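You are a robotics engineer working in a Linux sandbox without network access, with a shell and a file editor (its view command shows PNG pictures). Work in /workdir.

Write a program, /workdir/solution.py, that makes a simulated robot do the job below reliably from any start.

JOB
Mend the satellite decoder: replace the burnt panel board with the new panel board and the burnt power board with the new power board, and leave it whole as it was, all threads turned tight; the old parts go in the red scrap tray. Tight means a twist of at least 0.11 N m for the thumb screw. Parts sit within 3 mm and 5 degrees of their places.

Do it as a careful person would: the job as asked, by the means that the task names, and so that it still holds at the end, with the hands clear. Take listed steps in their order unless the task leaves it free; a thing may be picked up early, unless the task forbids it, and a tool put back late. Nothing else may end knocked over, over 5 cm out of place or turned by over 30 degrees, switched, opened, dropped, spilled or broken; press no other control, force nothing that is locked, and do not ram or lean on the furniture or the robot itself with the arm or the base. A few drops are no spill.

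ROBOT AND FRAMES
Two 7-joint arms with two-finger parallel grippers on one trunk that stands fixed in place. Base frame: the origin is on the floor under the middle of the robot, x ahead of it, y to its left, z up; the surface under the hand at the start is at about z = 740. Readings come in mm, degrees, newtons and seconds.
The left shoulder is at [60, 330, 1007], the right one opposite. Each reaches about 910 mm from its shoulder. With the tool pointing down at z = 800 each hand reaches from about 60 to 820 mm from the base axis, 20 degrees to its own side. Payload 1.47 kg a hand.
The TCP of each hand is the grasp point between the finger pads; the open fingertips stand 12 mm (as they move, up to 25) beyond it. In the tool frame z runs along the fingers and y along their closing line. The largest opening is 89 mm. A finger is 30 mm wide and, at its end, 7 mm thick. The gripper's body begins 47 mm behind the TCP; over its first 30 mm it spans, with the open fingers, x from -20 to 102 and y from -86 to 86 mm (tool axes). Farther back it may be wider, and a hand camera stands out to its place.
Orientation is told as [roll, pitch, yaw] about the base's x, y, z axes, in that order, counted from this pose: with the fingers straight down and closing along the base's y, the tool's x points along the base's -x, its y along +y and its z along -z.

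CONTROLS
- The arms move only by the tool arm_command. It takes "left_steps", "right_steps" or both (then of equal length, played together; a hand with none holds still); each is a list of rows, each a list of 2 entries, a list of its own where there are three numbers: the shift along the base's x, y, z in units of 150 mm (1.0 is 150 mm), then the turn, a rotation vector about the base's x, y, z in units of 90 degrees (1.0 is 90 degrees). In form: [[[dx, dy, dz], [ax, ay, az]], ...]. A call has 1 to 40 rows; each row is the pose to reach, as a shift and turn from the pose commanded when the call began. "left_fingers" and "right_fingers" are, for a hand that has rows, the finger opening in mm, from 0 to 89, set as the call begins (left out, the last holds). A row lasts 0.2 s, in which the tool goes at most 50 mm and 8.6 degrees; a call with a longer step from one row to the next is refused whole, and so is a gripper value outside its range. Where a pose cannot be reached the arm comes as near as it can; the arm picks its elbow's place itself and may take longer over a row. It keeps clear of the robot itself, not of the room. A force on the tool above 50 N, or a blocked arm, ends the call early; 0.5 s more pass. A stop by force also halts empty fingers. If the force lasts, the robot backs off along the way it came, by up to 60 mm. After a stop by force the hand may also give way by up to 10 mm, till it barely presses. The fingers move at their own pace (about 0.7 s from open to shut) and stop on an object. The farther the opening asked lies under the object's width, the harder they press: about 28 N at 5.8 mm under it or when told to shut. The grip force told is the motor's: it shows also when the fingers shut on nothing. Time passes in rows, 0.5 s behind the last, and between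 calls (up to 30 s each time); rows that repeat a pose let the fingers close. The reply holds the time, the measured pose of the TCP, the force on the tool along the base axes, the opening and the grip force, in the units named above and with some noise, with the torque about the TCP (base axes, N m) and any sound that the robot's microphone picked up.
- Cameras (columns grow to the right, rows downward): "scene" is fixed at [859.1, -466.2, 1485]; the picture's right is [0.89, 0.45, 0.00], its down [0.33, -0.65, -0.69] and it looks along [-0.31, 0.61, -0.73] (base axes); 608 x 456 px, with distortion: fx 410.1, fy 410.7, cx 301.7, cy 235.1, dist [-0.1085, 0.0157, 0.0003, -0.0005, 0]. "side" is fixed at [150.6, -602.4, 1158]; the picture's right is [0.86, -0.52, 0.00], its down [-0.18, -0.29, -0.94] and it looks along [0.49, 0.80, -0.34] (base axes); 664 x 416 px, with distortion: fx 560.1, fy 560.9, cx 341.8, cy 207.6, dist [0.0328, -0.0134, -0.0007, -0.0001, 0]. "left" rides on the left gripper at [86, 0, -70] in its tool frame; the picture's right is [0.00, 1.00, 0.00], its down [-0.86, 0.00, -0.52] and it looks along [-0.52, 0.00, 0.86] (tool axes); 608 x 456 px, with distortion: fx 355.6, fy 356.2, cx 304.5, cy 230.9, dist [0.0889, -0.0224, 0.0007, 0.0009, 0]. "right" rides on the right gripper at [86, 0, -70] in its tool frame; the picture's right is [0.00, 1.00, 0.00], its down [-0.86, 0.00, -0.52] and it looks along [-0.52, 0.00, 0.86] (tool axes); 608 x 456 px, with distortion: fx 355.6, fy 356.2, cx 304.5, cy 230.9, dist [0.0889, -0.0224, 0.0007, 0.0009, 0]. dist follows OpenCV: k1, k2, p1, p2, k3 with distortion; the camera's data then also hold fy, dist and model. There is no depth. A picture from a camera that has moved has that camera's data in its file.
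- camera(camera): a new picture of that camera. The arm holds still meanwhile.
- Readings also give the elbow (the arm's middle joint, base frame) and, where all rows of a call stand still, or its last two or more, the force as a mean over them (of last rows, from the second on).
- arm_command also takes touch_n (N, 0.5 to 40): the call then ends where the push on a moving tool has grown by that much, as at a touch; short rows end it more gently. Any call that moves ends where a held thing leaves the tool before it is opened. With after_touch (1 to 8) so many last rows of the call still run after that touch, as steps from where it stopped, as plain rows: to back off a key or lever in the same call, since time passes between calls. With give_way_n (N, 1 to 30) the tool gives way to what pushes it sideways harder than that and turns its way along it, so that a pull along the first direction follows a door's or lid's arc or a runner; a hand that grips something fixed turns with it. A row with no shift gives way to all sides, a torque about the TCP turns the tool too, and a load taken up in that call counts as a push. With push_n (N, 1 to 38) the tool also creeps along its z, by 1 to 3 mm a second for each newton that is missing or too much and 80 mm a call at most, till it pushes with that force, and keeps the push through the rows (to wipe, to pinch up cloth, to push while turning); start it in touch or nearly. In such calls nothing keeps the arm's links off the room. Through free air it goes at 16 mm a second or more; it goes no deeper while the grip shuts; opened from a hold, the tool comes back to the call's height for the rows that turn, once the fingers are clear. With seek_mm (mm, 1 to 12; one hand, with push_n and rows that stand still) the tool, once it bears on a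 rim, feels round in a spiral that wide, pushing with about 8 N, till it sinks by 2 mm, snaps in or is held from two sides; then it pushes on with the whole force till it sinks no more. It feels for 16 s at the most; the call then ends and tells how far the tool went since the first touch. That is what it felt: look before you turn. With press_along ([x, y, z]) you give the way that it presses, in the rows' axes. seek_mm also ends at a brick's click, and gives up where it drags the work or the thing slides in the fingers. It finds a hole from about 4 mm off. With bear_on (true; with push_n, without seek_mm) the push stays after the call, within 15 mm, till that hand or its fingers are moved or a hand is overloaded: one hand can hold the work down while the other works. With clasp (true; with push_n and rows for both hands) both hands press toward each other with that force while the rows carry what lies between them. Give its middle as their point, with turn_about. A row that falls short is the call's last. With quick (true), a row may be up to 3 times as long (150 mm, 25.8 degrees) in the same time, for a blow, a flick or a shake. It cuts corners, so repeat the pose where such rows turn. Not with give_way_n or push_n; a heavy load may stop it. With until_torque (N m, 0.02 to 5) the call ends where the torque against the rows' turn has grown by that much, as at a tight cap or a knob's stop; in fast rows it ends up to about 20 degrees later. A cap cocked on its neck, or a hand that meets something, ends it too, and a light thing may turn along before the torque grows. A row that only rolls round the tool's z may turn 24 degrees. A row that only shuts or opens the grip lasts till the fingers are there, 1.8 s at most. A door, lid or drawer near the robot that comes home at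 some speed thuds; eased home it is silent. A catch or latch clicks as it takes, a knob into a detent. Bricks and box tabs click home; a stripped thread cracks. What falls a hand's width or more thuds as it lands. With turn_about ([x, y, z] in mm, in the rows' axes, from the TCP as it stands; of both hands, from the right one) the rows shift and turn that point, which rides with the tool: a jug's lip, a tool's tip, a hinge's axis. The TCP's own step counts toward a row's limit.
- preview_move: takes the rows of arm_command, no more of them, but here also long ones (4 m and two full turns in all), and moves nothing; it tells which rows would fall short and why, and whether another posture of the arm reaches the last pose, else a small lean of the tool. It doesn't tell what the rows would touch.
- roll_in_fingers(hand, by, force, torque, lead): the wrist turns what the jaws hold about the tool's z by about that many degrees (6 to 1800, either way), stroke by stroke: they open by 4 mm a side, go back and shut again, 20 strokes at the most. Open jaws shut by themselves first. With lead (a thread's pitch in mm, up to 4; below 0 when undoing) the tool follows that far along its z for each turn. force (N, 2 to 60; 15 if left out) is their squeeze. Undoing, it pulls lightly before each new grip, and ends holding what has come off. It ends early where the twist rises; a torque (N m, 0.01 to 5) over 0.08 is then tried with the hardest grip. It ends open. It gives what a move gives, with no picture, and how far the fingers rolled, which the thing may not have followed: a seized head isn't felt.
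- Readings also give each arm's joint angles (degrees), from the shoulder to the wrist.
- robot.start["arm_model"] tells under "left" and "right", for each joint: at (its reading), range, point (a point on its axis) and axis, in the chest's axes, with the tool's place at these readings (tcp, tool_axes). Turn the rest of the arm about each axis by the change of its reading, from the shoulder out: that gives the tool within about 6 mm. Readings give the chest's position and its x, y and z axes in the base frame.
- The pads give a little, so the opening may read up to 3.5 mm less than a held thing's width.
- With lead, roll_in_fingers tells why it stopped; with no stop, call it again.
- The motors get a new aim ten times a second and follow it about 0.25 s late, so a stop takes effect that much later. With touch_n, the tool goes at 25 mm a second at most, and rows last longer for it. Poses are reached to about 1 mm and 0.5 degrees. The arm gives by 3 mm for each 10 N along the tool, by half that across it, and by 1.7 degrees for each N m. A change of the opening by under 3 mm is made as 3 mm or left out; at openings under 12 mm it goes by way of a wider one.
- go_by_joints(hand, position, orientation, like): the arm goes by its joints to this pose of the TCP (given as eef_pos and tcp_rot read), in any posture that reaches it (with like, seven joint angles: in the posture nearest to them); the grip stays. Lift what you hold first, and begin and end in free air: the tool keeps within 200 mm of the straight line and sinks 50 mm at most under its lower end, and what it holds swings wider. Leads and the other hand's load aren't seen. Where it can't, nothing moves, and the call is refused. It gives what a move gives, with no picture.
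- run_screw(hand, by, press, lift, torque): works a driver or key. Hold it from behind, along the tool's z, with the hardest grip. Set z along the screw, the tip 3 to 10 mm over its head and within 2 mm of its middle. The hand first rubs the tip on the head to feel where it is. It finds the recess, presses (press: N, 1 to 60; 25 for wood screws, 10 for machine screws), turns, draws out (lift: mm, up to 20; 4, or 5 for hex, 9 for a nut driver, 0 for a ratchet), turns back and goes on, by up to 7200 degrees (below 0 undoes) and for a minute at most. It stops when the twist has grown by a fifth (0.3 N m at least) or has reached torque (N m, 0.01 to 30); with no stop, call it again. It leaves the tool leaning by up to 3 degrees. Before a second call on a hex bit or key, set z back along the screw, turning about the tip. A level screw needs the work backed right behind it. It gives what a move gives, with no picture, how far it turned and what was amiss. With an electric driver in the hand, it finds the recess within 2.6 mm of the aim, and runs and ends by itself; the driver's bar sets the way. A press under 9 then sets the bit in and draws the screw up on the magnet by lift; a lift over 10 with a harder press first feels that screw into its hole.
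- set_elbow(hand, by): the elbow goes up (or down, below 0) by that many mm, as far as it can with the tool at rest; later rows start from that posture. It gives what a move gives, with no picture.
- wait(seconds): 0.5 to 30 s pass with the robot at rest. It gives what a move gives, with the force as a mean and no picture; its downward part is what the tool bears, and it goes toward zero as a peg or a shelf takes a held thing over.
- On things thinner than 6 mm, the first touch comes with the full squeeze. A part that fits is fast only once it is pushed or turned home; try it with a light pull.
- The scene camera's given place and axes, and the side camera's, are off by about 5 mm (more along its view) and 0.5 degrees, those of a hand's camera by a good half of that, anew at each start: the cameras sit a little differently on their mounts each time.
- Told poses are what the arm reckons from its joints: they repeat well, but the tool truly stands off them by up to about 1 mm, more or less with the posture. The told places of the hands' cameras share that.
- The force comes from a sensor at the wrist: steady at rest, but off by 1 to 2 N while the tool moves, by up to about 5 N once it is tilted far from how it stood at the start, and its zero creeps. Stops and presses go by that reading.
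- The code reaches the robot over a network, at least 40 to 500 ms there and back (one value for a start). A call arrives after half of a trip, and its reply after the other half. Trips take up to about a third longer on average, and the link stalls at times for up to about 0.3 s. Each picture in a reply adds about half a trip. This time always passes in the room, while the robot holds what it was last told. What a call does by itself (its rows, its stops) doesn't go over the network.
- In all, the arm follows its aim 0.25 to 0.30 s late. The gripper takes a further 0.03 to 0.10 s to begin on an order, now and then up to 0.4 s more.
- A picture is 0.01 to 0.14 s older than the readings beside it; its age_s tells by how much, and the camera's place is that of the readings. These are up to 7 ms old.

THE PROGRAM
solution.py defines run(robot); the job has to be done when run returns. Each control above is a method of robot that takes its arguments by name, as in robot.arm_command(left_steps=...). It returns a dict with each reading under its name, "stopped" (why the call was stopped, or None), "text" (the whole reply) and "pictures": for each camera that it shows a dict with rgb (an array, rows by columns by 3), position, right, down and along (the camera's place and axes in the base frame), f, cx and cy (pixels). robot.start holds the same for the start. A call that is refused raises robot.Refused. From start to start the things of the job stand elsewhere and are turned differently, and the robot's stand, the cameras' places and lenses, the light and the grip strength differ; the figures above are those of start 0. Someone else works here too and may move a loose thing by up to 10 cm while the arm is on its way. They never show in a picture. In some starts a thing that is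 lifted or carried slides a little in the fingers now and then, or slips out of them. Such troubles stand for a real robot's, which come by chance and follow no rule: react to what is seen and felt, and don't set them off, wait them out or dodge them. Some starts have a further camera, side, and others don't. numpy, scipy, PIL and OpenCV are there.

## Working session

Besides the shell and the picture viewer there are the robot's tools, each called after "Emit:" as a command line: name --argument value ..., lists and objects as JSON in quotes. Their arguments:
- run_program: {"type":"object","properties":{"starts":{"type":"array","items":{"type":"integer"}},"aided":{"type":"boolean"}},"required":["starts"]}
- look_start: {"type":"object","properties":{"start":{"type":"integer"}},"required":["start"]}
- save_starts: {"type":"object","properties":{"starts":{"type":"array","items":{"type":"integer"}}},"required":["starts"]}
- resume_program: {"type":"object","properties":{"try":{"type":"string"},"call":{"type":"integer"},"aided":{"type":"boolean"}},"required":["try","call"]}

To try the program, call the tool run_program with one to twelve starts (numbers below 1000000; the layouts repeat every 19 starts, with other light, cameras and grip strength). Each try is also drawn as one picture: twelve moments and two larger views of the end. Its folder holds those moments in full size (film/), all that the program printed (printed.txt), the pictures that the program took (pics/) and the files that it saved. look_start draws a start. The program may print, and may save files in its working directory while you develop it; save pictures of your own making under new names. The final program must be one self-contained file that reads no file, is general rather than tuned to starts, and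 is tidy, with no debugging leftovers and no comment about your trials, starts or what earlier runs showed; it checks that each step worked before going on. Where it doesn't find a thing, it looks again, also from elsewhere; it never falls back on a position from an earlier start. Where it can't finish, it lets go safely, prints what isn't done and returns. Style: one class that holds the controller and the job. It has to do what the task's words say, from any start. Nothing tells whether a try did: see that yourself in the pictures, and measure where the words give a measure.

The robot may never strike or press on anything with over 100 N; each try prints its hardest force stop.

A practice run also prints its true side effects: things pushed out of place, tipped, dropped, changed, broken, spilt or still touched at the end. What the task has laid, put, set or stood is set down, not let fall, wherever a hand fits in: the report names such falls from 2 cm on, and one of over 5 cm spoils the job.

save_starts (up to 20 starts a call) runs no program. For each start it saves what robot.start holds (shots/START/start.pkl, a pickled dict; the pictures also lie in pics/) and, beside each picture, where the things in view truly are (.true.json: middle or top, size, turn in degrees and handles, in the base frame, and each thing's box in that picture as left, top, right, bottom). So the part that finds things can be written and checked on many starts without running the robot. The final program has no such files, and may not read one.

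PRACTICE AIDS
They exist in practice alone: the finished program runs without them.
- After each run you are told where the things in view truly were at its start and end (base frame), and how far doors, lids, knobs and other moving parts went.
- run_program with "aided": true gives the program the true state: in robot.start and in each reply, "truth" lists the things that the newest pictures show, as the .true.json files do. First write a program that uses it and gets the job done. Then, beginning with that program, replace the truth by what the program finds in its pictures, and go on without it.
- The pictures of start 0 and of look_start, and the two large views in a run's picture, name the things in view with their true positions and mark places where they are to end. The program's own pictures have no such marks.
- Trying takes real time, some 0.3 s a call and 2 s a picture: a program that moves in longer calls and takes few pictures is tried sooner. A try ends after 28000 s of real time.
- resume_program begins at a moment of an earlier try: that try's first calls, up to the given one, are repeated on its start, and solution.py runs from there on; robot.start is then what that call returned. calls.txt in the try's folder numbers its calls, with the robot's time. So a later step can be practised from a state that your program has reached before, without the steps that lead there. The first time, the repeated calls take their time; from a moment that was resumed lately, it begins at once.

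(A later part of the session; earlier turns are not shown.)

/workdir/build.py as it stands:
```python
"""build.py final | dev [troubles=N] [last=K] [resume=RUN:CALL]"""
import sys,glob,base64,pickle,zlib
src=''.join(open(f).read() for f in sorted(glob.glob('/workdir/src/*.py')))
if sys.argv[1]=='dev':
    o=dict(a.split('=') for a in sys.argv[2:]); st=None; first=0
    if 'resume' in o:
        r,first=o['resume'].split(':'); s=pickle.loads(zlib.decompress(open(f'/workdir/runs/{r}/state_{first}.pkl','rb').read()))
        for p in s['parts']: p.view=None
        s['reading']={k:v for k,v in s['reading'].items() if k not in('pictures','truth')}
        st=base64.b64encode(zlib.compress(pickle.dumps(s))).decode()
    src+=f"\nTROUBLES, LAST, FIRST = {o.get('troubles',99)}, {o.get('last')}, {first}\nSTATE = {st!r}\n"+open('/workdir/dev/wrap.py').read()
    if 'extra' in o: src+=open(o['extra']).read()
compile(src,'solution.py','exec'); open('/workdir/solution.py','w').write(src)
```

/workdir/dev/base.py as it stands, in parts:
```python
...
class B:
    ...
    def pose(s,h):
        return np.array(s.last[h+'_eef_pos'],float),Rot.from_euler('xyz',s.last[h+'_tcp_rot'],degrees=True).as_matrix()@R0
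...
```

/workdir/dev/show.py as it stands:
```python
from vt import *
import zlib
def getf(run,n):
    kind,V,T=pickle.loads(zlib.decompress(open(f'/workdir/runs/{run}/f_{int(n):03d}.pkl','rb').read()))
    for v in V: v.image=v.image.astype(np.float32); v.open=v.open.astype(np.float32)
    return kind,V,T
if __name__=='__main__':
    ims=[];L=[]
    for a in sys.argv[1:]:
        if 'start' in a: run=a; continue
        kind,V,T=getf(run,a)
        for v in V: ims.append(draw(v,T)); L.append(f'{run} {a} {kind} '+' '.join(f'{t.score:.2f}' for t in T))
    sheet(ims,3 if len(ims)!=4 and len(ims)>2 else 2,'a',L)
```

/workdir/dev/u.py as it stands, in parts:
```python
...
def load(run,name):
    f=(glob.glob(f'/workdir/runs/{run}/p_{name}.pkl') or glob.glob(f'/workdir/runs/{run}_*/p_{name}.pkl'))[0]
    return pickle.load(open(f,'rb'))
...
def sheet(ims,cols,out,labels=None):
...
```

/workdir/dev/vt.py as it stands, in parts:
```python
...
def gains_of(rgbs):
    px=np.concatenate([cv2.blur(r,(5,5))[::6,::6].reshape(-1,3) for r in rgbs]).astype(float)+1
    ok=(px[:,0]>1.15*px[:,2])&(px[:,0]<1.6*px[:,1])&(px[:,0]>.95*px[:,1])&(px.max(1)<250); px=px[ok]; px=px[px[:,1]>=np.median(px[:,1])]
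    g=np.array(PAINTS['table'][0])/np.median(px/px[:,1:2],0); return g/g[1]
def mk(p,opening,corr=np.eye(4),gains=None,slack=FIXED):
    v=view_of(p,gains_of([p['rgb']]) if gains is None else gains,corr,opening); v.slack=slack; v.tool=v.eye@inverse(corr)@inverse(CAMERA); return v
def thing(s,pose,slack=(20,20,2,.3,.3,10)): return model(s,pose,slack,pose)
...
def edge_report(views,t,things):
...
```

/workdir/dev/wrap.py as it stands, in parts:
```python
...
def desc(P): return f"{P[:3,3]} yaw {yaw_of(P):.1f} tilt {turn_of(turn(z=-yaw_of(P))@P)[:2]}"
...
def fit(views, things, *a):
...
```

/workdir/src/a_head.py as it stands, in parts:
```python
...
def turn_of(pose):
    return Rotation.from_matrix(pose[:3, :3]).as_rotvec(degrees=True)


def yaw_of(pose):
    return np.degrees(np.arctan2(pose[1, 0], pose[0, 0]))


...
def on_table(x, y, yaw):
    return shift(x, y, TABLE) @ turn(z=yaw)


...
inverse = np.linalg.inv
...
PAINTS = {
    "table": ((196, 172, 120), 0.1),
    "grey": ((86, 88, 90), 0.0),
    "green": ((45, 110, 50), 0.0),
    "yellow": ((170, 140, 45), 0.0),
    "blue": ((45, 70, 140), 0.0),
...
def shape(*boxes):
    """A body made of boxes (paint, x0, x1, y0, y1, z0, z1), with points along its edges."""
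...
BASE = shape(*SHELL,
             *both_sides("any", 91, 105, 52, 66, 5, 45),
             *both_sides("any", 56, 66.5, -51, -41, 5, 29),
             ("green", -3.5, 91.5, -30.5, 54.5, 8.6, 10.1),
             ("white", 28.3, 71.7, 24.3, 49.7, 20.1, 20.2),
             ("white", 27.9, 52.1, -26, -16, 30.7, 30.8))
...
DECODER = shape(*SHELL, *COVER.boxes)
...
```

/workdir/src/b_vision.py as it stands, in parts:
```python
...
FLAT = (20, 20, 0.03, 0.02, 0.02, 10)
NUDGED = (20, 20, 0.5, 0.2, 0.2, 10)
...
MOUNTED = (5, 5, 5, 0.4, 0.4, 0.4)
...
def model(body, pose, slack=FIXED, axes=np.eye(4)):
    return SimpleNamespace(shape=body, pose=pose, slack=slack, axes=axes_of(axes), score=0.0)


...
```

```bash
cd /workdir; cat runs/016_start3/log.txt; tail -14 runs/016_start0/log.txt; grep -h "mount\|fit cal" runs/016_start{5,18}/log.txt; cd dev; python show.py 016_start0 19
```

```text
===== find the decoder 0
1 t3 survey>park>travel r 472.5 -392.6 1107.0 | 0 18 -45 F -0.3 0.3 0.1 Tz 0.0 w 88.9 0 q -11 -149 
      T decoder base [(556.0, -96.0, 763.0, -20.0, 0)]
      T new power board [(669.0, 104.0, 752.0, -152.0, 0)]
      T new panel board [(554.0, 94.0, 744.0, -135.0, 90)]
      T vented cover [(557.0, -96.0, 774.0, -20.0, 0)]
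      T thumb screw [(484.0, -9.0, 789.0, -20.0, 0), (668.0, -75.0, 789.0, -20.0, 0)]
      T scrap tray [(700.0, -360.0, 754.0, -90.0, 0)]
      T decoder leaflet [(842.0, 68.0, 873.0, -89.0, 0)]
2 t5 survey>look>travel l 499.9 119.0 1104.5 | 0 21 10 F -0.5 -0.1 -0.8 Tz -0.01 w 88.9 0 q -1 -148 
3 pic left
4 t7 survey>park>travel l 471.8 392.8 1107.7 | 0 18 45 F 0.2 0.2 -0.3 Tz -0.01 w 88.9 0 q -4 -148 
5 pic left
6 t10 survey>look>travel r 499.6 -120.0 1105.1 | 0 21 -10 F -0.2 0.2 -0.4 Tz 0.03 w 88.9 0 q 2 -147 
7 pic right
8 t12 survey>park>travel r 472.0 -394.4 1107.3 | 0 18 -45 F 0.0 0.4 0.3 Tz 0.02 w 88.9 0 q -13 -149 
9 pic right
===== bring the decoder within reach of both hands 9
10 t16 find>look>travel l 525.7 -117.6 1013.9 | 0 0 30 F 0.2 -0.2 -0.2 Tz -0.02 w 88.9 0 q 2 -105 
11 pic left
   recognise decoder 3 0.97 0.22 [558.6 -98.7 740. ] yaw -20.0 tilt [0. 0.]
12 t19 calibrate>look>travel l 532.8 -105.0 986.2 | 0 0 9 F 0.4 -0.1 -0.1 Tz -0.01 w 88.9 0 q 2 -128 
13 pic left
14 t22 calibrate>look>travel l 544.9 -123.5 985.3 | 0 0 59 F 0.0 0.3 -0.2 Tz 0.0 w 88.9 0 q 0 -78 
15 pic left
16 t26 calibrate>look>travel l 577.9 -85.3 985.5 | 0 0 -141 F 0.0 -0.1 -0.2 Tz -0.01 w 88.9 0 q -2 77 
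17 pic left
18 t28 calibrate>look>travel l 558.0 -75.4 986.2 | 0 0 -91 F 0.4 -0.1 -0.2 Tz -0.01 w 88.9 0 q -1 128 
19 pic left
   fit calibrate 1.00 [556.5 -98.3 740. ] yaw -20.0 tilt [-0. -0.] moved [-2.1 -0.3  0. ] [-0. -0. -0.]
   mount [ 1.  -2.4 -0.3] [-1.8  0.8  0.3]
20 t32 move_decoder>pick>travel l 557.1 -98.5 912.9 | 0 0 160 F 0.0 0.2 0.1 Tz -0.01 w 88.9 0 q 2 22 
21 pic left
   fit confirm 1.00 [556.4 -98.3 740.4] yaw -20.0 tilt [0.1 0. ] moved [-0.1  0.   0.4] [ 0.1  0.  -0. ]
22 t35 move_decoder>pick>move l 555.6 -97.9 845.4 | 0 0 160 F 0.1 -0.1 -0.1 Tz -0.01 w 64.0 0 q 2 22 
23 t38 move_decoder>pick>feel l 556.2 -98.6 813.5 | 0 0 160 F 0.0 0.2 0.1 Tz -0.01 w 64.0 0 q 2 22 
24 t40 pick>take_hold>set_fingers l 556.6 -97.9 814.0 | 0 0 160 F -2.6 3.6 1.0 Tz 0.08 w 39.9 28 q 2 22 
      T thumb screw [(484.0, -9.0, 789.0, -20.0, 0), (668.0, -76.0, 789.0, -20.0, 0)]
25 t41 carry>lift>move l 556.9 -98.5 824.5 | 0 0 160 F 0.2 0.1 -7.4 Tz -0.01 w 39.9 28 q 2 22 
      T decoder base [(557.0, -97.0, 774.0, -20.0, 0)]
      T vented cover [(557.0, -97.0, 785.0, -20.0, 0)]
      T thumb screw [(484.0, -9.0, 800.0, -20.0, 0), (668.0, -77.0, 800.0, -20.0, 0)]
26 t44 fetch_decoder>move_decoder>carry l 395.6 -21.0 825.2 | 0 0 90 F 0.3 0.1 -7.5 Tz -0.01 w 39.9 28 q 18 -39 
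      T decoder base [(397.0, -21.0, 775.0, -90.0, 0)]
      T vented cover [(397.0, -21.0, 786.0, -90.0, 0)]
      T thumb screw [(454.0, 78.0, 800.0, -90.0, 0), (455.0, -118.0, 801.0, -90.0, 0)]
27 t46 move_decoder>set_down>lower l 396.6 -21.0 814.2 | 0 0 90 F 0.8 -1.4 -5.0 Tz 0.05 w 39.9 28 q 17 -38 TOUCH
      T decoder base [(398.0, -20.0, 764.0, -90.0, 0)]
      T vented cover [(398.0, -20.0, 775.0, -90.0, 0)]
      T thumb screw [(455.0, 78.0, 790.0, -90.0, 0), (456.0, -118.0, 790.0, -90.0, 0)]
28 t47 set_down>let_go>set_fingers l 396.1 -21.4 813.5 | 0 0 90 F 0.1 0.1 0.1 Tz -0.02 w 63.7 0 q 18 -38 
      T decoder base [(398.0, -20.0, 763.0, -90.0, 0)]
      T vented cover [(398.0, -20.0, 774.0, -90.0, 0)]
      T thumb screw [(455.0, 78.0, 789.0, -90.0, 0), (455.0, -118.0, 789.0, -90.0, 0)]
29 t49 let_go>rise>move l 396.5 -21.1 890.7 | 0 0 90 F 0.1 -0.1 0.0 Tz -0.01 w 63.7 0 q 19 -41 
30 t50 find>look>travel l 394.4 -57.9 1014.1 | 0 0 90 F 0.3 -0.3 0.0 Tz -0.01 w 63.7 0 q 2 -40 
31 t51 find>look>set_fingers l 394.2 -57.9 1014.3 | 0 0 90 F 0.1 -0.1 0.1 Tz -0.01 w 88.5 0 q 2 -40 
32 pic left
   recognise decoder 3 1.00 0.25 [396.2 -21.  740. ] yaw -90.0 tilt [ 0. -0.]
===== set up the left camera 32
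===== set up the right camera 32
33 t56 calibrate>park>travel l 471.8 392.3 1107.5 | 0 18 45 F -0.3 -0.3 -0.3 Tz -0.01 w 88.5 0 q -23 -149 
34 t59 calibrate>look>travel r 369.0 -17.8 985.9 | 0 0 -7 F -0.3 -0.1 0.2 Tz 0.0 w 88.9 0 q 0 -128 
35 pic right
36 t61 calibrate>look>travel r 380.3 0.6 985.4 | 0 0 -58 F -0.2 0.2 -0.1 Tz 0.0 w 88.9 0 q 3 -77 
37 pic right
38 t66 calibrate>look>travel r 419.8 -20.3 985.7 | 0 0 -177 F -0.1 0.3 0.0 Tz 0.01 w 88.9 0 q 3 38 
39 pic right
40 t69 calibrate>look>travel r 394.7 -46.8 985.7 | 0 0 93 F -0.3 0.0 -0.1 Tz 0.01 w 88.9 0 q 6 127 
41 pic right
   fit calibrate 1.00 [395.7 -19.9 740. ] yaw -89.9 tilt [ 0. -0.] moved [-1.1 -0.6  0. ] [ 0.  -0.   0.1]
   mount [-1.  -2.5 -1.6] [-5.4  0.5  0.5]
      T decoder leaflet [(901.0, 85.0, 873.0, -83.0, 0)]
11 pic left
   recognise decoder 3 0.89 0.22 [668.5 198.  737.1] yaw -86.9 tilt [ 0.4 -0.4]
12 t18 calibrate>look>travel l 645.1 181.9 982.5 | 0 0 38 F 0.4 -0.6 0.2 Tz -0.01 w 88.8 0 q 2 -127 
13 pic left
14 t20 calibrate>look>travel l 665.3 172.2 982.2 | 0 0 88 F 0.3 -0.1 0.0 Tz -0.01 w 88.8 0 q 0 -78 
15 pic left
16 t24 calibrate>look>travel l 675.9 222.1 982.8 | 0 0 -112 F 0.2 -0.1 0.0 Tz 0.0 w 88.8 0 q -3 77 
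17 pic left
18 t26 calibrate>look>travel l 646.9 215.2 983.2 | 0 0 -42 F 0.2 0.0 0.0 Tz -0.01 w 88.8 0 q -3 148 
19 pic left
   fit calibrate 0.80 [666.8 196.3 740. ] yaw -86.6 tilt [0. 0.] moved [ 1.6 -1.8 -0. ] [0.  0.  0.3]
   mount [ 1.5 -1.5 -5.1] [-2.2 -1.7 -1.3]
!!!!! 19 RuntimeError('the decoder did not stay in place while it was measured')
   fit calibrate 0.99 [566.1  71.3 740. ] yaw -140.6 tilt [ 0. -0.] moved [-1.6 -1.8  0. ] [ 0. -0. -0.]
   mount [ 0.1 -1.9 -1.1] [-0.3  2.1  1.3]
   fit calibrate 1.00 [449.4 -19.2 740. ] yaw -89.8 tilt [-0. -0.] moved [-0.  -0.3 -0. ] [-0.  -0.  -0.1]
   mount [ 3.4 -2.7 -3.4] [-4.9  0.1 -0.5]
   fit calibrate 1.00 [580.7 -36.5 740. ] yaw -38.8 tilt [0. 0.] moved [-2.1 -1.1 -0. ] [0. 0. 0.]
   mount [ 0.8 -0.6 -1.1] [-0.6  1.9  1. ]
   fit calibrate 1.00 [451.1 -22.3 740. ] yaw -90.5 tilt [ 0. -0.] moved [ 2.9  0.1 -0. ] [ 0.  -0.  -0.1]
   mount [-1.4  2.1 -1.8] [-2.9  0.7  0.6]
```

View /workdir/v/a.png

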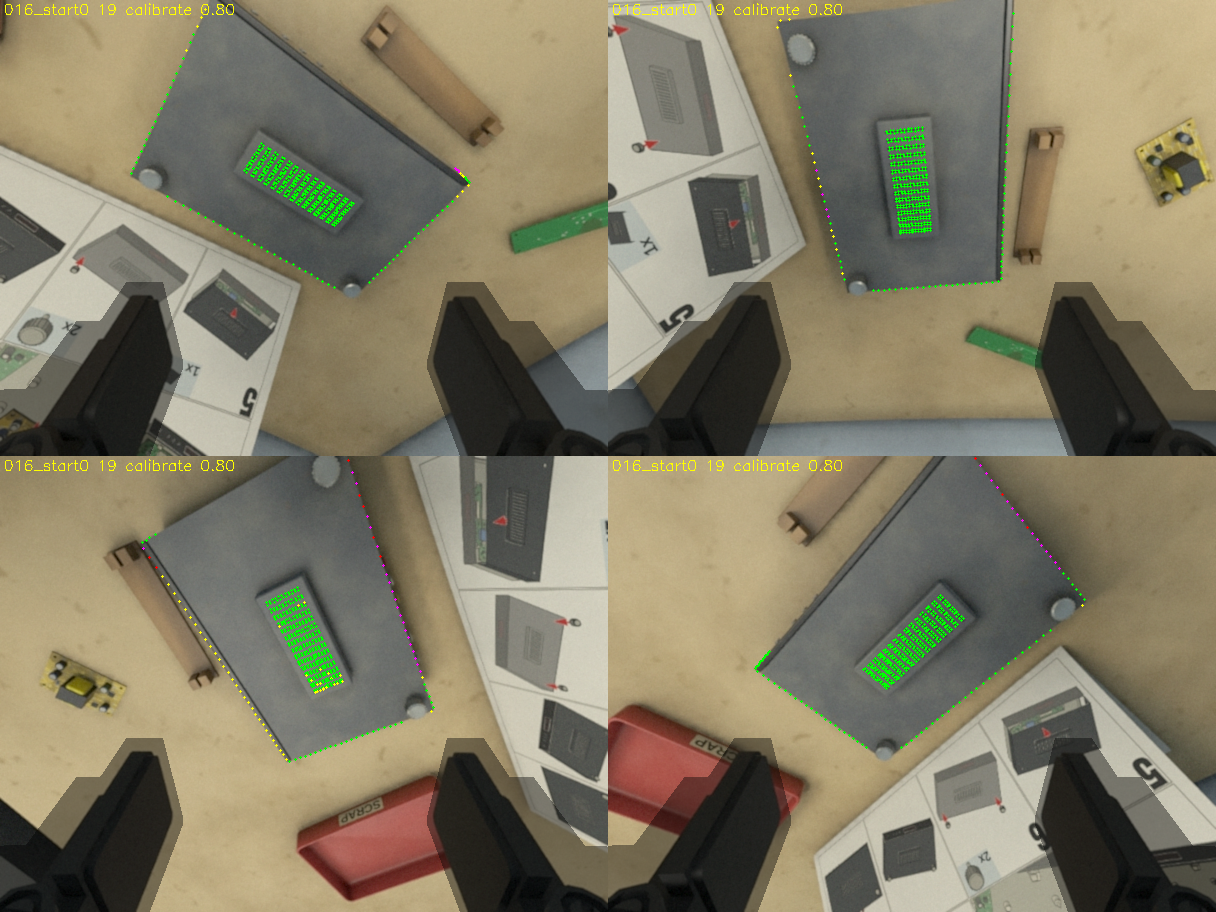

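```bash
cd /workdir/dev && cat > /tmp/a.py <<'E'
import sys; sys.path.insert(0,'/workdir/dev')
from show import *
for z in (45,40,30,20,10,6):
  S=shape(*DECODER.boxes,("grey",-114,114,72,74,z,47)); out=[]
  for r,n in ((0,19),(3,19),(3,41),(5,19),(5,41),(18,19),(18,41)):
    k,V,T=getf(f'016_start{r}',n); t=model(S,T[0].before,FLAT)
    for v in V: v.eye=v.before
    m=fit(V,[t],(20, 14, 9, 6, 4, 2.5, 1.5, 1, 1), MOUNTED); out.append(f'{t.score:.3f} {turn_of(m)[0]:.2f}')
    if z==10 and r in(0,5) and n==19: edge_report(V,t,[t])
  print(z,out)
k,V,T=getf('016_start0',19)
sheet([cv2.resize(V[2].image[:300,250:480,::-1].astype(np.uint8),None,fx=2,fy=2,interpolation=2),load('010','c1')[0]['rgb'][...,::-1].copy(),cv2.imread(sorted(glob.glob('/workdir/runs/010_start1/film/*'))[-4])],3,'a')
E
python /tmp/a.py
```

```text
45 ['0.821 -0.26', '1.000 -0.18', '1.000 -0.52', '0.987 -0.03', '0.996 -0.50', '0.997 -0.07', '0.998 -0.26']
40 ['0.821 -0.26', '1.000 -0.16', '1.000 -0.51', '0.987 -0.03', '0.993 -0.50', '0.997 -0.06', '0.998 -0.26']
30 ['0.821 -0.26', '1.000 -0.15', '1.000 -0.51', '0.987 -0.03', '0.993 -0.50', '0.997 -0.06', '0.998 -0.26']
20 ['0.821 -0.26', '1.000 -0.15', '1.000 -0.51', '0.987 -0.03', '0.993 -0.49', '0.997 -0.06', '0.998 -0.25']
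(-113.6, -75.3, '*') [0.07 0.56 0.  ] 0:+0.58
('*', 74.0, 47.0) [ 0.    0.24 -0.48] 0:-0.04 1:-0.00 2:+0.39 3:-0.18
(-114.0, '*', 47.0) [-0.42  0.   -0.63] 0:+0.20 1:+0.17 2:+0.17 3:-1.15
(114.0, '*', 47.0) [-0.31  0.    0.18] 0:-0.24 1:-0.37 2:-0.13 3:-0.10
('*', -75.3, 47.0) [ 0.    0.48 -1.02] 1:+0.04 2:+1.57
(113.6, -75.3, '*') [ 0.   -0.07  0.  ] 3:+0.07
(-113.6, -75.3, '*') [-0.37  0.56  0.  ] 0:+0.57 1:+0.35
('*', 74.0, 47.0) [ 0.   -0.03 -0.01] 0:-0.02 1:-0.04
(-114.0, '*', 47.0) [ 0.22  0.   -0.49] 0:+0.57 1:+0.27 2:+0.25 3:+0.60
(114.0, '*', 47.0) [-0.03  0.   -0.05] 0:-0.03 1:-0.06 2:-0.05 3:-0.02
(113.6, -75.3, '*') [ 0.01 -0.05  0.  ] 1:+0.05
('*', -75.3, 47.0) [0.   0.05 0.04] 2:-0.07 3:+0.11
(114.0, 74.0, '*') [0.04 0.14 0.  ] 2:+0.15
(-114.0, 74.0, '*') [-0.04 -0.06  0.  ] 2:+0.04 3:+0.06
10 ['0.821 -0.26', '1.000 -0.15', '1.000 -0.51', '0.988 -0.03', '0.993 -0.49', '0.997 -0.06', '0.998 -0.25']
6 ['0.821 -0.26', '1.000 -0.15', '1.000 -0.51', '0.988 -0.03', '0.993 -0.49', '0.997 -0.06', '0.998 -0.25']
```

View /workdir/v/a.png

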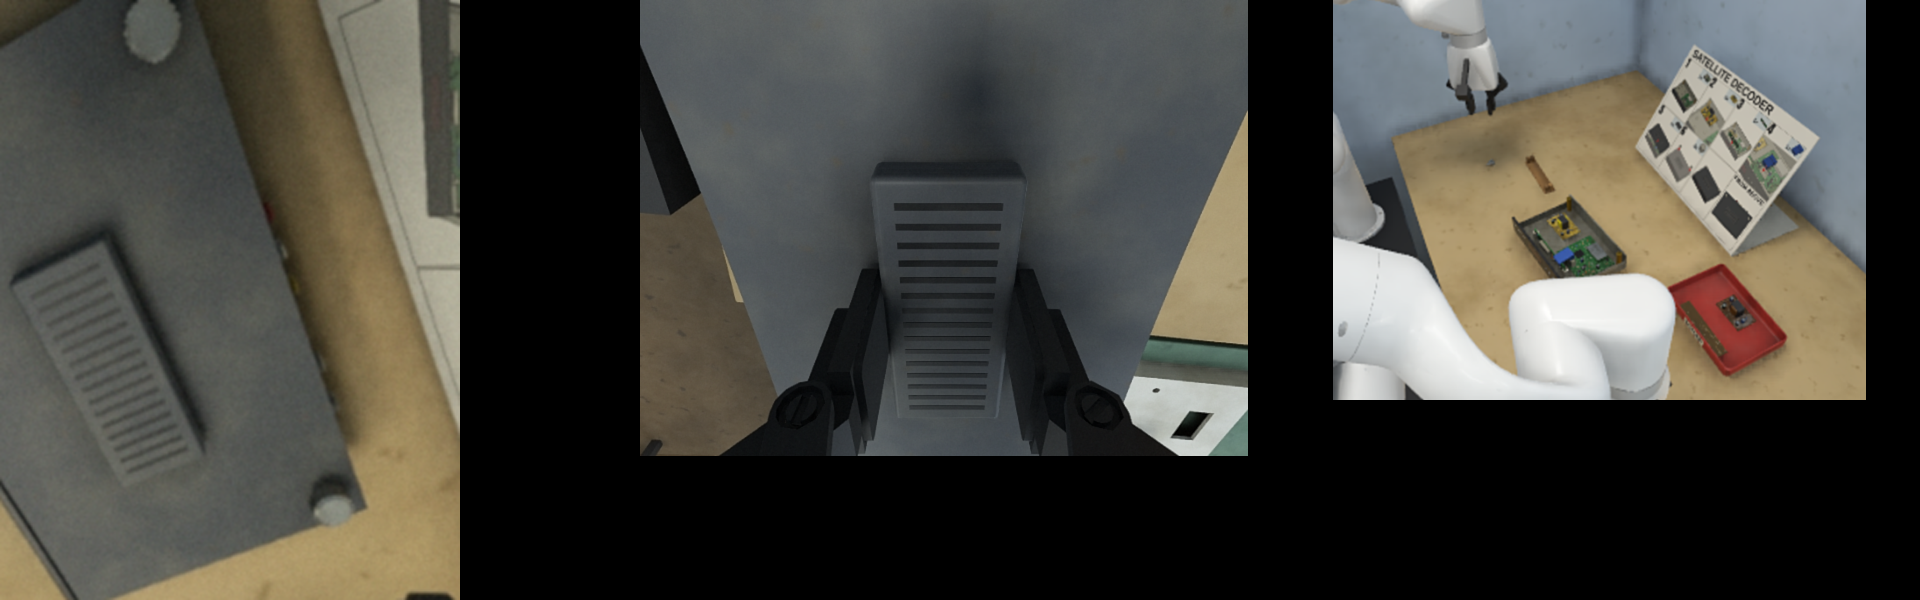

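```bash
cd /workdir/dev && cat > /tmp/a.py <<'E'
import sys; sys.path.insert(0,'/workdir/dev')
from show import *
names=['all','hd_a','pin_a','pin_b','hd_b','all2','all3','all4']
ps=[load('007',n)[0] for n in names]; G=gains_of([p['rgb'] for p in ps])
for z in (.1,.05,.03,0):
  PAINTS['table']=((196,172,120),z); out=[]
  for r,n in ((0,19),(3,19),(3,41),(5,19),(5,41),(18,19),(18,41)):
    k,V,T=getf(f'016_start{r}',n); t=model(DECODER,T[0].before,FLAT)
    for v in V: v.eye=v.before
    m=fit(V,[t],(20, 14, 9, 6, 4, 2.5, 1.5, 1, 1), MOUNTED); out.append(f'{t.score:.3f} {turn_of(m)[0]:.2f}')
    if r in(0,5) and n==19 and z in(.1,.03):
        print(m[:3,3],desc(t.pose))
        for v in V: d=inverse(v.before@m)@v.eye; print('   ',d[:3,3],turn_of(d))
  print(z,out)
  V=[mk(p,89,gains=G,slack=(.3,.3,.3,.03,.03,.03)) for p in ps]; t=thing(BASE,on_table(468,38,-82)); m=fit(V,[t],mount_slack=(3,3,3,.3,.3,.3)); R=[]
  for p in ps:
    s=model(BASE,t.pose,NUDGED); fit([mk(p,89,m,G)],[s]); R.append([*s.pose[:3,3],yaw_of(s.pose),s.score])
  print(np.mean(R,0),np.std(R,0))
  if z==.03: edge_report(V,t,[t])
E
python /tmp/a.py
```

```text
[ 1.45 -1.5  -5.07] [666.86 196.3  740.  ] yaw -86.64 tilt [0. 0.]
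    [-0.11  0.11 -0.14] [-0.   -0.01 -0.  ]
    [ 0.09 -0.04  0.02] [0.   0.01 0.  ]
    [-0.03 -0.04  0.04] [ 0. -0.  0.]
    [ 0.06 -0.04  0.06] [0. 0. 0.]
[ 0.16 -1.91 -1.07] [566.09  71.33 740.  ] yaw -140.60 tilt [ 0. -0.]
    [-0.01  0.03 -0.03] [-0.  0. -0.]
    [-0.04 -0.    0.02] [ 0.  0. -0.]
    [-0.03 -0.14  0.04] [ 0.01 -0.   -0.  ]
    [ 0.08  0.1  -0.03] [-0.01  0.    0.  ]
0.1 ['0.801 -0.23', '1.000 -0.18', '1.000 -0.54', '0.986 -0.03', '0.996 -0.49', '0.996 -0.07', '0.998 -0.29']
[465.91  36.   740.83 -83.61   0.92] [0.14 0.18 0.25 0.03 0.05]
0.05 ['0.883 -0.23', '1.000 -0.18', '1.000 -0.54', '0.991 -0.04', '0.994 -0.49', '0.996 -0.08', '0.996 -0.29']
[465.91  36.   740.8  -83.62   0.92] [0.14 0.19 0.26 0.03 0.05]
[ 1.52 -1.74 -5.02] [666.7  196.35 740.  ] yaw -86.62 tilt [-0.  0.]
    [-0.12  0.11 -0.16] [-0.   -0.01 -0.  ]
    [0.12 0.06 0.04] [-0.    0.01  0.  ]
    [ 0.05 -0.11  0.02] [0.01 0.   0.  ]
    [-0.06 -0.05  0.09] [ 0. -0.  0.]
[ 0.13 -2.01 -1.09] [566.1   71.32 740.  ] yaw -140.60 tilt [ 0. -0.]
    [-0.01  0.04 -0.03] [-0. -0. -0.]
    [-0.04 -0.01  0.01] [ 0.  0. -0.]
    [-0.03 -0.13  0.04] [ 0.01 -0.   -0.  ]
    [ 0.07  0.09 -0.03] [-0.01  0.    0.  ]
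0.03 ['0.953 -0.26', '1.000 -0.18', '0.998 -0.54', '0.987 -0.05', '0.994 -0.49', '0.995 -0.09', '0.996 -0.29']
[465.91  35.99 740.78 -83.62   0.92] [0.13 0.2  0.28 0.03 0.05]
(110.0, '*', 24.0) [-2.27  0.    2.  ] 0:-1.26 3:+0.99 4:+0.02 5:-0.04 6:-1.55
(-110.0, '*', 24.0) [1.78 0.   1.14] 0:+1.20 6:+1.43 7:-0.07
('*', 69.8, 44.4) [ 0.    0.47 -0.49] 0:+0.00 2:-0.03 3:+0.00 4:+0.02 5:+0.64 7:+0.17
('*', -70.9, 47.0) [0.   0.2  0.01] 0:+0.20
(-113.6, -75.3, '*') [0.22 0.01 0.  ] 0:+0.08 3:+0.09 5:+0.36
(113.6, -75.3, '*') [-0.2   0.02  0.  ] 0:-0.11 7:-0.19
('*', -30.5, 8.6) [ 0.    0.06 -0.23] 0:-0.13 1:+0.01 2:+0.08 4:+0.11
('*', 54.5, 10.1) [ 0.   0.1 -0.2] 0:-0.13 1:+0.04 2:-0.04 3:+0.00 4:-0.02 5:+0.14 7:+0.04
(-3.5, '*', 10.1) [ 0.03  0.   -0.  ] 0:+0.04 1:+0.15 6:-0.04 7:-0.03
(91.5, '*', 10.1) [-0.03  0.   -0.04] 0:-0.06 1:-0.03 2:-0.04 3:-0.02 4:-0.05 5:-0.10 6:-0.01
('*', 24.3, 20.1) [ 0.   -0.03 -0.21] 0:-0.29 1:-0.05 2:-0.08 3:-0.11 4:-0.11 5:-0.06 6:+0.05 7:+0.02
('*', 24.3, 20.2) [ 0.   -0.04 -0.29] 0:-0.35 1:-0.09 2:-0.11 3:-0.14 4:-0.14 5:-0.06 6:+0.09 7:+0.01
('*', 49.7, 20.1) [ 0.   -0.18  0.22] 0:-0.09 5:+0.04 6:-0.39 7:-0.10
('*', 49.7, 20.2) [ 0.   -0.17  0.18] 0:-0.15 1:+0.06 4:-0.12 5:+0.02 6:-0.35 7:-0.12
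(28.3, '*', 20.1) [ 0.05  0.   -0.04] 0:+0.05 1:-0.16 3:-0.02 4:+0.06 5:-0.09 6:+0.37 7:+0.04
(28.3, '*', 20.2) [ 0.05  0.   -0.1 ] 0:+0.04 1:-0.15 4:+0.02 5:-0.15 6:+0.36 7:+0.09
(71.7, '*', 20.1) [0.02 0.   0.11] 0:+0.06 1:+0.11 5:+0.16 6:-0.09 7:-0.01
(71.7, '*', 20.2) [0.01 0.   0.13] 0:+0.04 1:+0.10 2:+0.08 3:+0.19 4:+0.14 5:+0.09 6:-0.12 7:+0.02
('*', -26.0, 30.7) [0.   0.07 0.12] 0:+0.02 1:+0.22 2:+0.15 3:+0.05 4:+0.08 5:-0.01 6:-0.05 7:+0.04
('*', -26.0, 30.8) [0.   0.07 0.04] 0:-0.02 1:+0.20 2:+0.14 3:+0.06 4:+0.08 5:+0.00 6:+0.01 7:+0.05
('*', -16.0, 30.7) [ 0.    0.15 -0.2 ] 0:+0.10 1:+0.10 2:+0.12 3:+0.09 4:+0.05 5:+0.26 6:+0.33 7:+0.09
('*', -16.0, 30.8) [ 0.    0.15 -0.28] 0:+0.05 1:+0.07 2:+0.11 3:+0.10 4:+0.04 5:+0.26 6:+0.39 7:+0.09
(27.9, '*', 30.7) [-0.11  0.   -0.15] 0:-0.24 1:-0.07 2:-0.06 3:-0.14 4:-0.17 5:-0.35 6:+0.01 7:-0.04
(27.9, '*', 30.8) [-0.13  0.   -0.32] 0:-0.26 1:-0.05 5:-0.41 6:+0.00 7:+0.00
(52.1, '*', 30.7) [0.07 0.   0.21] 0:+0.12 1:+0.04 5:+0.24 7:-0.01
(52.1, '*', 30.8) [0.04 0.   0.03] 0:+0.10 1:+0.04 2:-0.02 3:+0.05 4:-0.07 5:+0.18 7:+0.02
('*', -75.3, 47.0) [ 0.   -0.2  -0.12] 1:-0.18 2:-0.09 3:-0.13 4:-0.15 5:-0.19 6:+0.00 7:-0.24
(113.6, -70.9, '*') [-0.41  0.15  0.  ] 1:+0.04 4:+0.14 5:-0.01 6:-0.31
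(-109.7, 67.3, '*') [0.18 0.09 0.  ] 2:+0.21
(-113.6, -70.9, '*') [0.25 0.06 0.  ] 2:-0.02 6:+0.22 7:+0.07
(-3.5, '*', 8.6) [-0.04  0.   -0.19] 2:-0.04 3:-0.19 4:-0.06 5:-0.15
(-110.0, 69.7, '*') [ 0.31 -0.09  0.  ] 3:+0.33
(-109.7, 69.8, '*') [ 0.36 -0.05  0.  ] 3:-0.02 5:+0.92 6:+0.01
('*', -30.5, 10.1) [ 0.    0.06 -0.16] 3:+0.07 4:+0.09 5:+0.07 6:+0.20 7:+0.04
('*', 67.3, 44.4) [ 0.   -0.08  0.  ] 6:-0.08
(109.7, 69.8, '*') [-0.44  0.29  0.  ] 6:+0.01 7:-0.24
('*', 54.5, 8.6) [ 0.   -0.05  0.  ] 6:-0.05
(91.5, '*', 8.6) [ 0.18  0.   -0.01] 7:+0.18
0 ['0.986 -0.19', '0.975 -0.21', '0.950 -0.52', '0.952 -0.15', '0.947 -0.41', '0.951 -0.20', '0.956 -0.24']
[465.96  35.94 740.6  -83.65   0.93] [0.18 0.21 0.39 0.08 0.04]
```

```bash
cd /workdir && ls && wc -l src/*.py dev/*.py build.py && cat src/a_head.py
```

```text
build.py
dev
list_truth.py
pics
runs
shots
solution.py
src
start0
v
   225 src/a_head.py
   279 src/b_vision.py
    59 src/c_arm.py
   592 src/d_job.py
    25 dev/ba.py
   115 dev/base.py
    25 dev/e1.py
    21 dev/e10.py
    15 dev/e11.py
    12 dev/e12.py
    20 dev/e13.py
    28 dev/e14.py
    20 dev/e2.py
    45 dev/e3.py
    20 dev/e4.py
    37 dev/e5.py
    30 dev/e6.py
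    21 dev/e7.py
    28 dev/e8.py
    21 dev/e9.py
    17 dev/m.py
    13 dev/show.py
    10 dev/t.py
    10 dev/t1.py
    28 dev/t2.py
    16 dev/t3.py
    35 dev/t4.py
    23 dev/t5.py
    15 dev/t6.py
    15 dev/t7.py
    14 dev/t8.py
    52 dev/u.py
    39 dev/vt.py
    87 dev/wrap.py
    13 build.py
  2025 total
"""Mend the satellite decoder: open it, change its two burnt boards and close it again.

Lengths are in mm, angles in degrees, forces in newtons. A pose is a 4 x 4 matrix.
"""
from itertools import product
from types import SimpleNamespace

import cv2
import numpy as np
from scipy import ndimage
from scipy.spatial.transform import Rotation

TABLE = 740.0
HANDS = ("left", "right")
OTHER = {"left": "right", "right": "left"}
SIDE = {"left": 1, "right": -1}


# ---------------------------------------------------------------- poses

def shift(x=0.0, y=0.0, z=0.0):
    pose = np.eye(4)
    pose[:3, 3] = x, y, z
    return pose


def turn(x=0.0, y=0.0, z=0.0):
    """The turn by a rotation vector."""
    pose = np.eye(4)
    pose[:3, :3] = cv2.Rodrigues(np.radians([x, y, z]).astype(float))[0]
    return pose


def turn_of(pose):
    return Rotation.from_matrix(pose[:3, :3]).as_rotvec(degrees=True)


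def yaw_of(pose):
    return np.degrees(np.arctan2(pose[1, 0], pose[0, 0]))


def wrap(angle):
    return (angle + 180) % 360 - 180


def apply(pose, points):
    return np.asarray(points, float) @ pose[:3, :3].T + pose[:3, 3]


def unit(vectors):
    return vectors / np.linalg.norm(vectors, axis=-1, keepdims=True)


def on_table(x, y, yaw):
    return shift(x, y, TABLE) @ turn(z=yaw)


def axes_of(pose):
    return shift(*-pose[:3, 3]) @ pose


def at_least(height, pose):
    return shift(z=max(height - pose[2, 3], 0)) @ pose


def close(a, b, distance, angle):
    return length(a[:3, 3] - b[:3, 3]) < distance and length(turn_of(inverse(a) @ b)) < angle


def poses_between(start, goal, pace):
    """Poses on a straight line to the goal, turning about the vertical and tilting at even rates."""
    way, change = (goal - start)[:3, 3], axes_of(goal @ inverse(start))
    yaw = wrap(2 * np.degrees(np.arctan2(*Rotation.from_matrix(change[:3, :3]).as_quat()[2:])))
    tilt = turn_of(turn(z=-yaw) @ change)
    count = int(max(length(way) / pace, length([yaw, *tilt]) / 8)) + 1
    return [shift(*start[:3, 3] + k * way) @ turn(z=k * yaw) @ turn(*k * tilt) @ axes_of(start)
            for k in np.arange(1, count + 1) / count]


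def require(condition, complaint):
    if not condition:
        raise RuntimeError(complaint)


inverse = np.linalg.inv
length = np.linalg.norm
DOWN = turn(y=180)


# ---------------------------------------------------------------- the parts

# Colour of each surface, and how sure it is to be brighter (+) or darker (-) than its neighbours.
# "any" hides what is behind it and is not measured itself.
PAINTS = {
    "table": ((196, 172, 120), 0.1),
    "grey": ((86, 88, 90), 0.0),
    "green": ((45, 110, 50), 0.0),
    "yellow": ((170, 140, 45), 0.0),
    "blue": ((45, 70, 140), 0.0),
    "red": ((165, 50, 42), 0.0),
    "brown": ((75, 58, 45), -0.4),
    "white": ((190, 188, 180), 0.3),
    "dark": ((40, 40, 40), -0.5),
    "slot": ((40, 41, 42), -0.5),
    "any": ((90, 90, 90), 0.0),
}
PAINT = {name: index for index, name in enumerate(PAINTS)}


def shape(*boxes):
    """A body made of boxes (paint, x0, x1, y0, y1, z0, z1), with points along its edges."""
    low = np.array([np.minimum(box[1::2], box[2::2]) for box in boxes], float)
    high = np.array([np.maximum(box[1::2], box[2::2]) for box in boxes], float)
    paint = np.array([PAINT[box[0]] for box in boxes])
    corners = np.array([list(product(*zip(a, b))) for a, b in zip(low, high)])
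    points, ways = [np.zeros((0, 3))], [np.zeros((0, 3))]
    for k, axis in product(np.flatnonzero(paint != PAINT["any"]), range(3)):
        size = high[k, axis] - low[k, axis]
        count = int(min(size / 2.5, 2.2 * size ** 0.5))
        way = np.tile(np.eye(3)[axis], (count, 1))
        for corner in corners[k][corners[k][:, axis] == low[k, axis]]:
            points.append(corner + way * ((np.arange(count) + 0.5) * size / max(count, 1))[:, None])
            ways.append(way)
    return SimpleNamespace(boxes=boxes, low=low, high=high, paint=paint, corners=corners,
                           points=np.vstack(points), ways=np.vstack(ways))


def both_sides(paint, x0, x1, *rest):
    return (paint, x0, x1, *rest), (paint, -x0, -x1, *rest)


# The decoder's frame: the origin lies on the table under the vent, y points to the screws' side.
SHELL = (("grey", -109.7, 109.7, -71, 69.7, 3, 5),
         *both_sides("grey", 108, 110, -71, 69.7, 3, 24),
         ("grey", -109.7, 109.7, 67.3, 69.8, 3, 44.4),
         ("grey", -113.6, 113.6, -75.3, -70.9, 4, 47),
         ("any", -118, 118, -79, 74, 0, 4.9))
BASE = shape(*SHELL,
             *both_sides("any", 91, 105, 52, 66, 5, 45),
             *both_sides("any", 56, 66.5, -51, -41, 5, 29),
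             ("green", -3.5, 91.5, -30.5, 54.5, 8.6, 10.1),
             ("white", 28.3, 71.7, 24.3, 49.7, 20.1, 20.2),
             ("white", 27.9, 52.1, -26, -16, 30.7, 30.8))
COVER = shape(("grey", -114, 114, -70, 74, 45, 47),
              *both_sides("grey", 112, 114, -70, 74, 10, 47),
              ("grey", -50, 50, -20, 20, 47, 59),
              *[("slot", x - 1, x + 1, -14, 14, 59, 59.1) for x in range(-42, 43, 6)],
              *both_sides("any", 88, 108, 49, 69, 47, 66))
DECODER = shape(*SHELL, *COVER.boxes)
PANEL = shape(("green", -62.5, 62.5, -0.8, 0.8, -14, 14),
              ("white", -30, 6, -7.8, -0.8, -8, 8),
              ("any", 9, 52, -7, -0.8, -6, 6))
CAPACITORS = ((-26, 9.3), (-19.2, -15.2), (23.5, -3), (22.3, -15.7))
POWER = shape(("yellow", -35, 35, -22.5, 22.5, 0, 1.6),
              ("dark", -11.7, 11.9, -7.7, 7.7, 1.6, 23.6),
              ("any", -8.5, 8.5, -11.5, 11.5, 4, 21),
              *[("any", x - 4, x + 4, y - 4, y + 4, 1.6, 13.6) for x, y in CAPACITORS])
PLUG = shape(("blue", -12, 12, -6, 6, 9, 20.6),
             ("blue", -12, 12, -30, -6, 18.6, 20.6),
             ("blue", -12, 12, -30, -19.5, 13, 20.6),
             ("any", -10, 10, -1.5, 1.5, 0, 9))
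TRAY = shape(("red", -99.6, 99.6, -69.6, 69.6, 0, 27.8))
TRAY_FLOOR = shape(("red", -88, 88, -58, 58, 0, 4))
SCREWS = ((-98, 59), (98, 59))
SCREW_TOP = 61


def repainted(body, paint, place=(0, 0, 0)):
    """The boxes of a body in one paint, moved to a place."""
    return [(paint, *np.add(box[1:], np.repeat(place, 2))) for box in body.boxes]


def grips_from_above(height, yaw, width, opening, y=0.0):
    """The two ways of holding a part with which it can be put in its place."""
    return [SimpleNamespace(pose=shift(0, y, height) @ turn(z=yaw + half) @ DOWN, width=width, opening=opening,
                            shut=0, upright=True) for half in (0, 180)]


def part(name, body, grips=(), seat=(0, 0, 0), entry=0, rests=(np.eye(4),), marks=(), mark_size=1):
    """A thing of the job.

    seat: its place in the decoder. entry: how far above that it first can touch.
    rests: the ways it can lie. marks: spots of strong contrast that tell its two ends apart.
    """
    return SimpleNamespace(name=name, shape=body, paint=body.boxes[0][0], grips=grips, seat=shift(*seat),
                           entry=entry, rests=rests, marks=np.reshape(marks, (-1, 3)), mark_size=mark_size,
                           pose=None, view=None, inside=False, grip=None, in_hand=None)


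def panel_board(name, paint):
    by_the_edges = [SimpleNamespace(pose=turn(z=face) @ turn(y=end) @ shift(x, 19) @ turn(x=90), width=28.2,
                                    opening=42, shut=23, upright=False)
                    for face, end, x in product((0, 180), (0, 180), (45, 55))]
    pads = ((5.1, -6.2), (55.2, -1.4), (46.5, -1.3), (40, -8), (35.4, 7.3), (35.8, -7.4), (-5.8, -1.5), (-39.5, 3.7))
    return part(name, shape(repainted(PANEL, paint)[0], *PANEL.boxes[1:]),
                grips_from_above(33.5, 0, 2.6, 13) + by_the_edges, (0, -46, 25), 18,
                (turn(x=90), turn(x=-90), np.eye(4)), [(x, 0.8, z) for x, z in pads], 2)


def power_board(name, paint):
    return part(name, shape(repainted(POWER, paint)[0], *POWER.boxes[1:]), grips_from_above(40, 90, 24, 36),
                (-55, 18, 14), 7, marks=[(-19.2, -15.2, 4), (-19.2, -15.2, 9), (-26, -7.3, 3)], mark_size=3.5)


def vented(name, body):
    return part(name, body, grips_from_above(73, 0, 40, 64), (0, 0.4, 0), 37,
                marks=[(-94, 55, 50), (94, 55, 50)], mark_size=7)


def link_plug():
    return part("link plug", PLUG, grips_from_above(36, 90, 24, 36, y=-2), (40, -21, 22), 9, [turn(x=21)])


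def corners_of(item, pose):
    return apply(pose, item.shape.corners.reshape(-1, 3))


def middle_of(item, pose):
    corners = corners_of(item, pose)
    return (corners.min(0) + corners.max(0)) / 2


def floating(item, pose, height):
    """The pose, moved up or down till the item's lowest point is that high over the table."""
    return shift(z=TABLE + height - corners_of(item, pose)[:, 2].min()) @ pose
```

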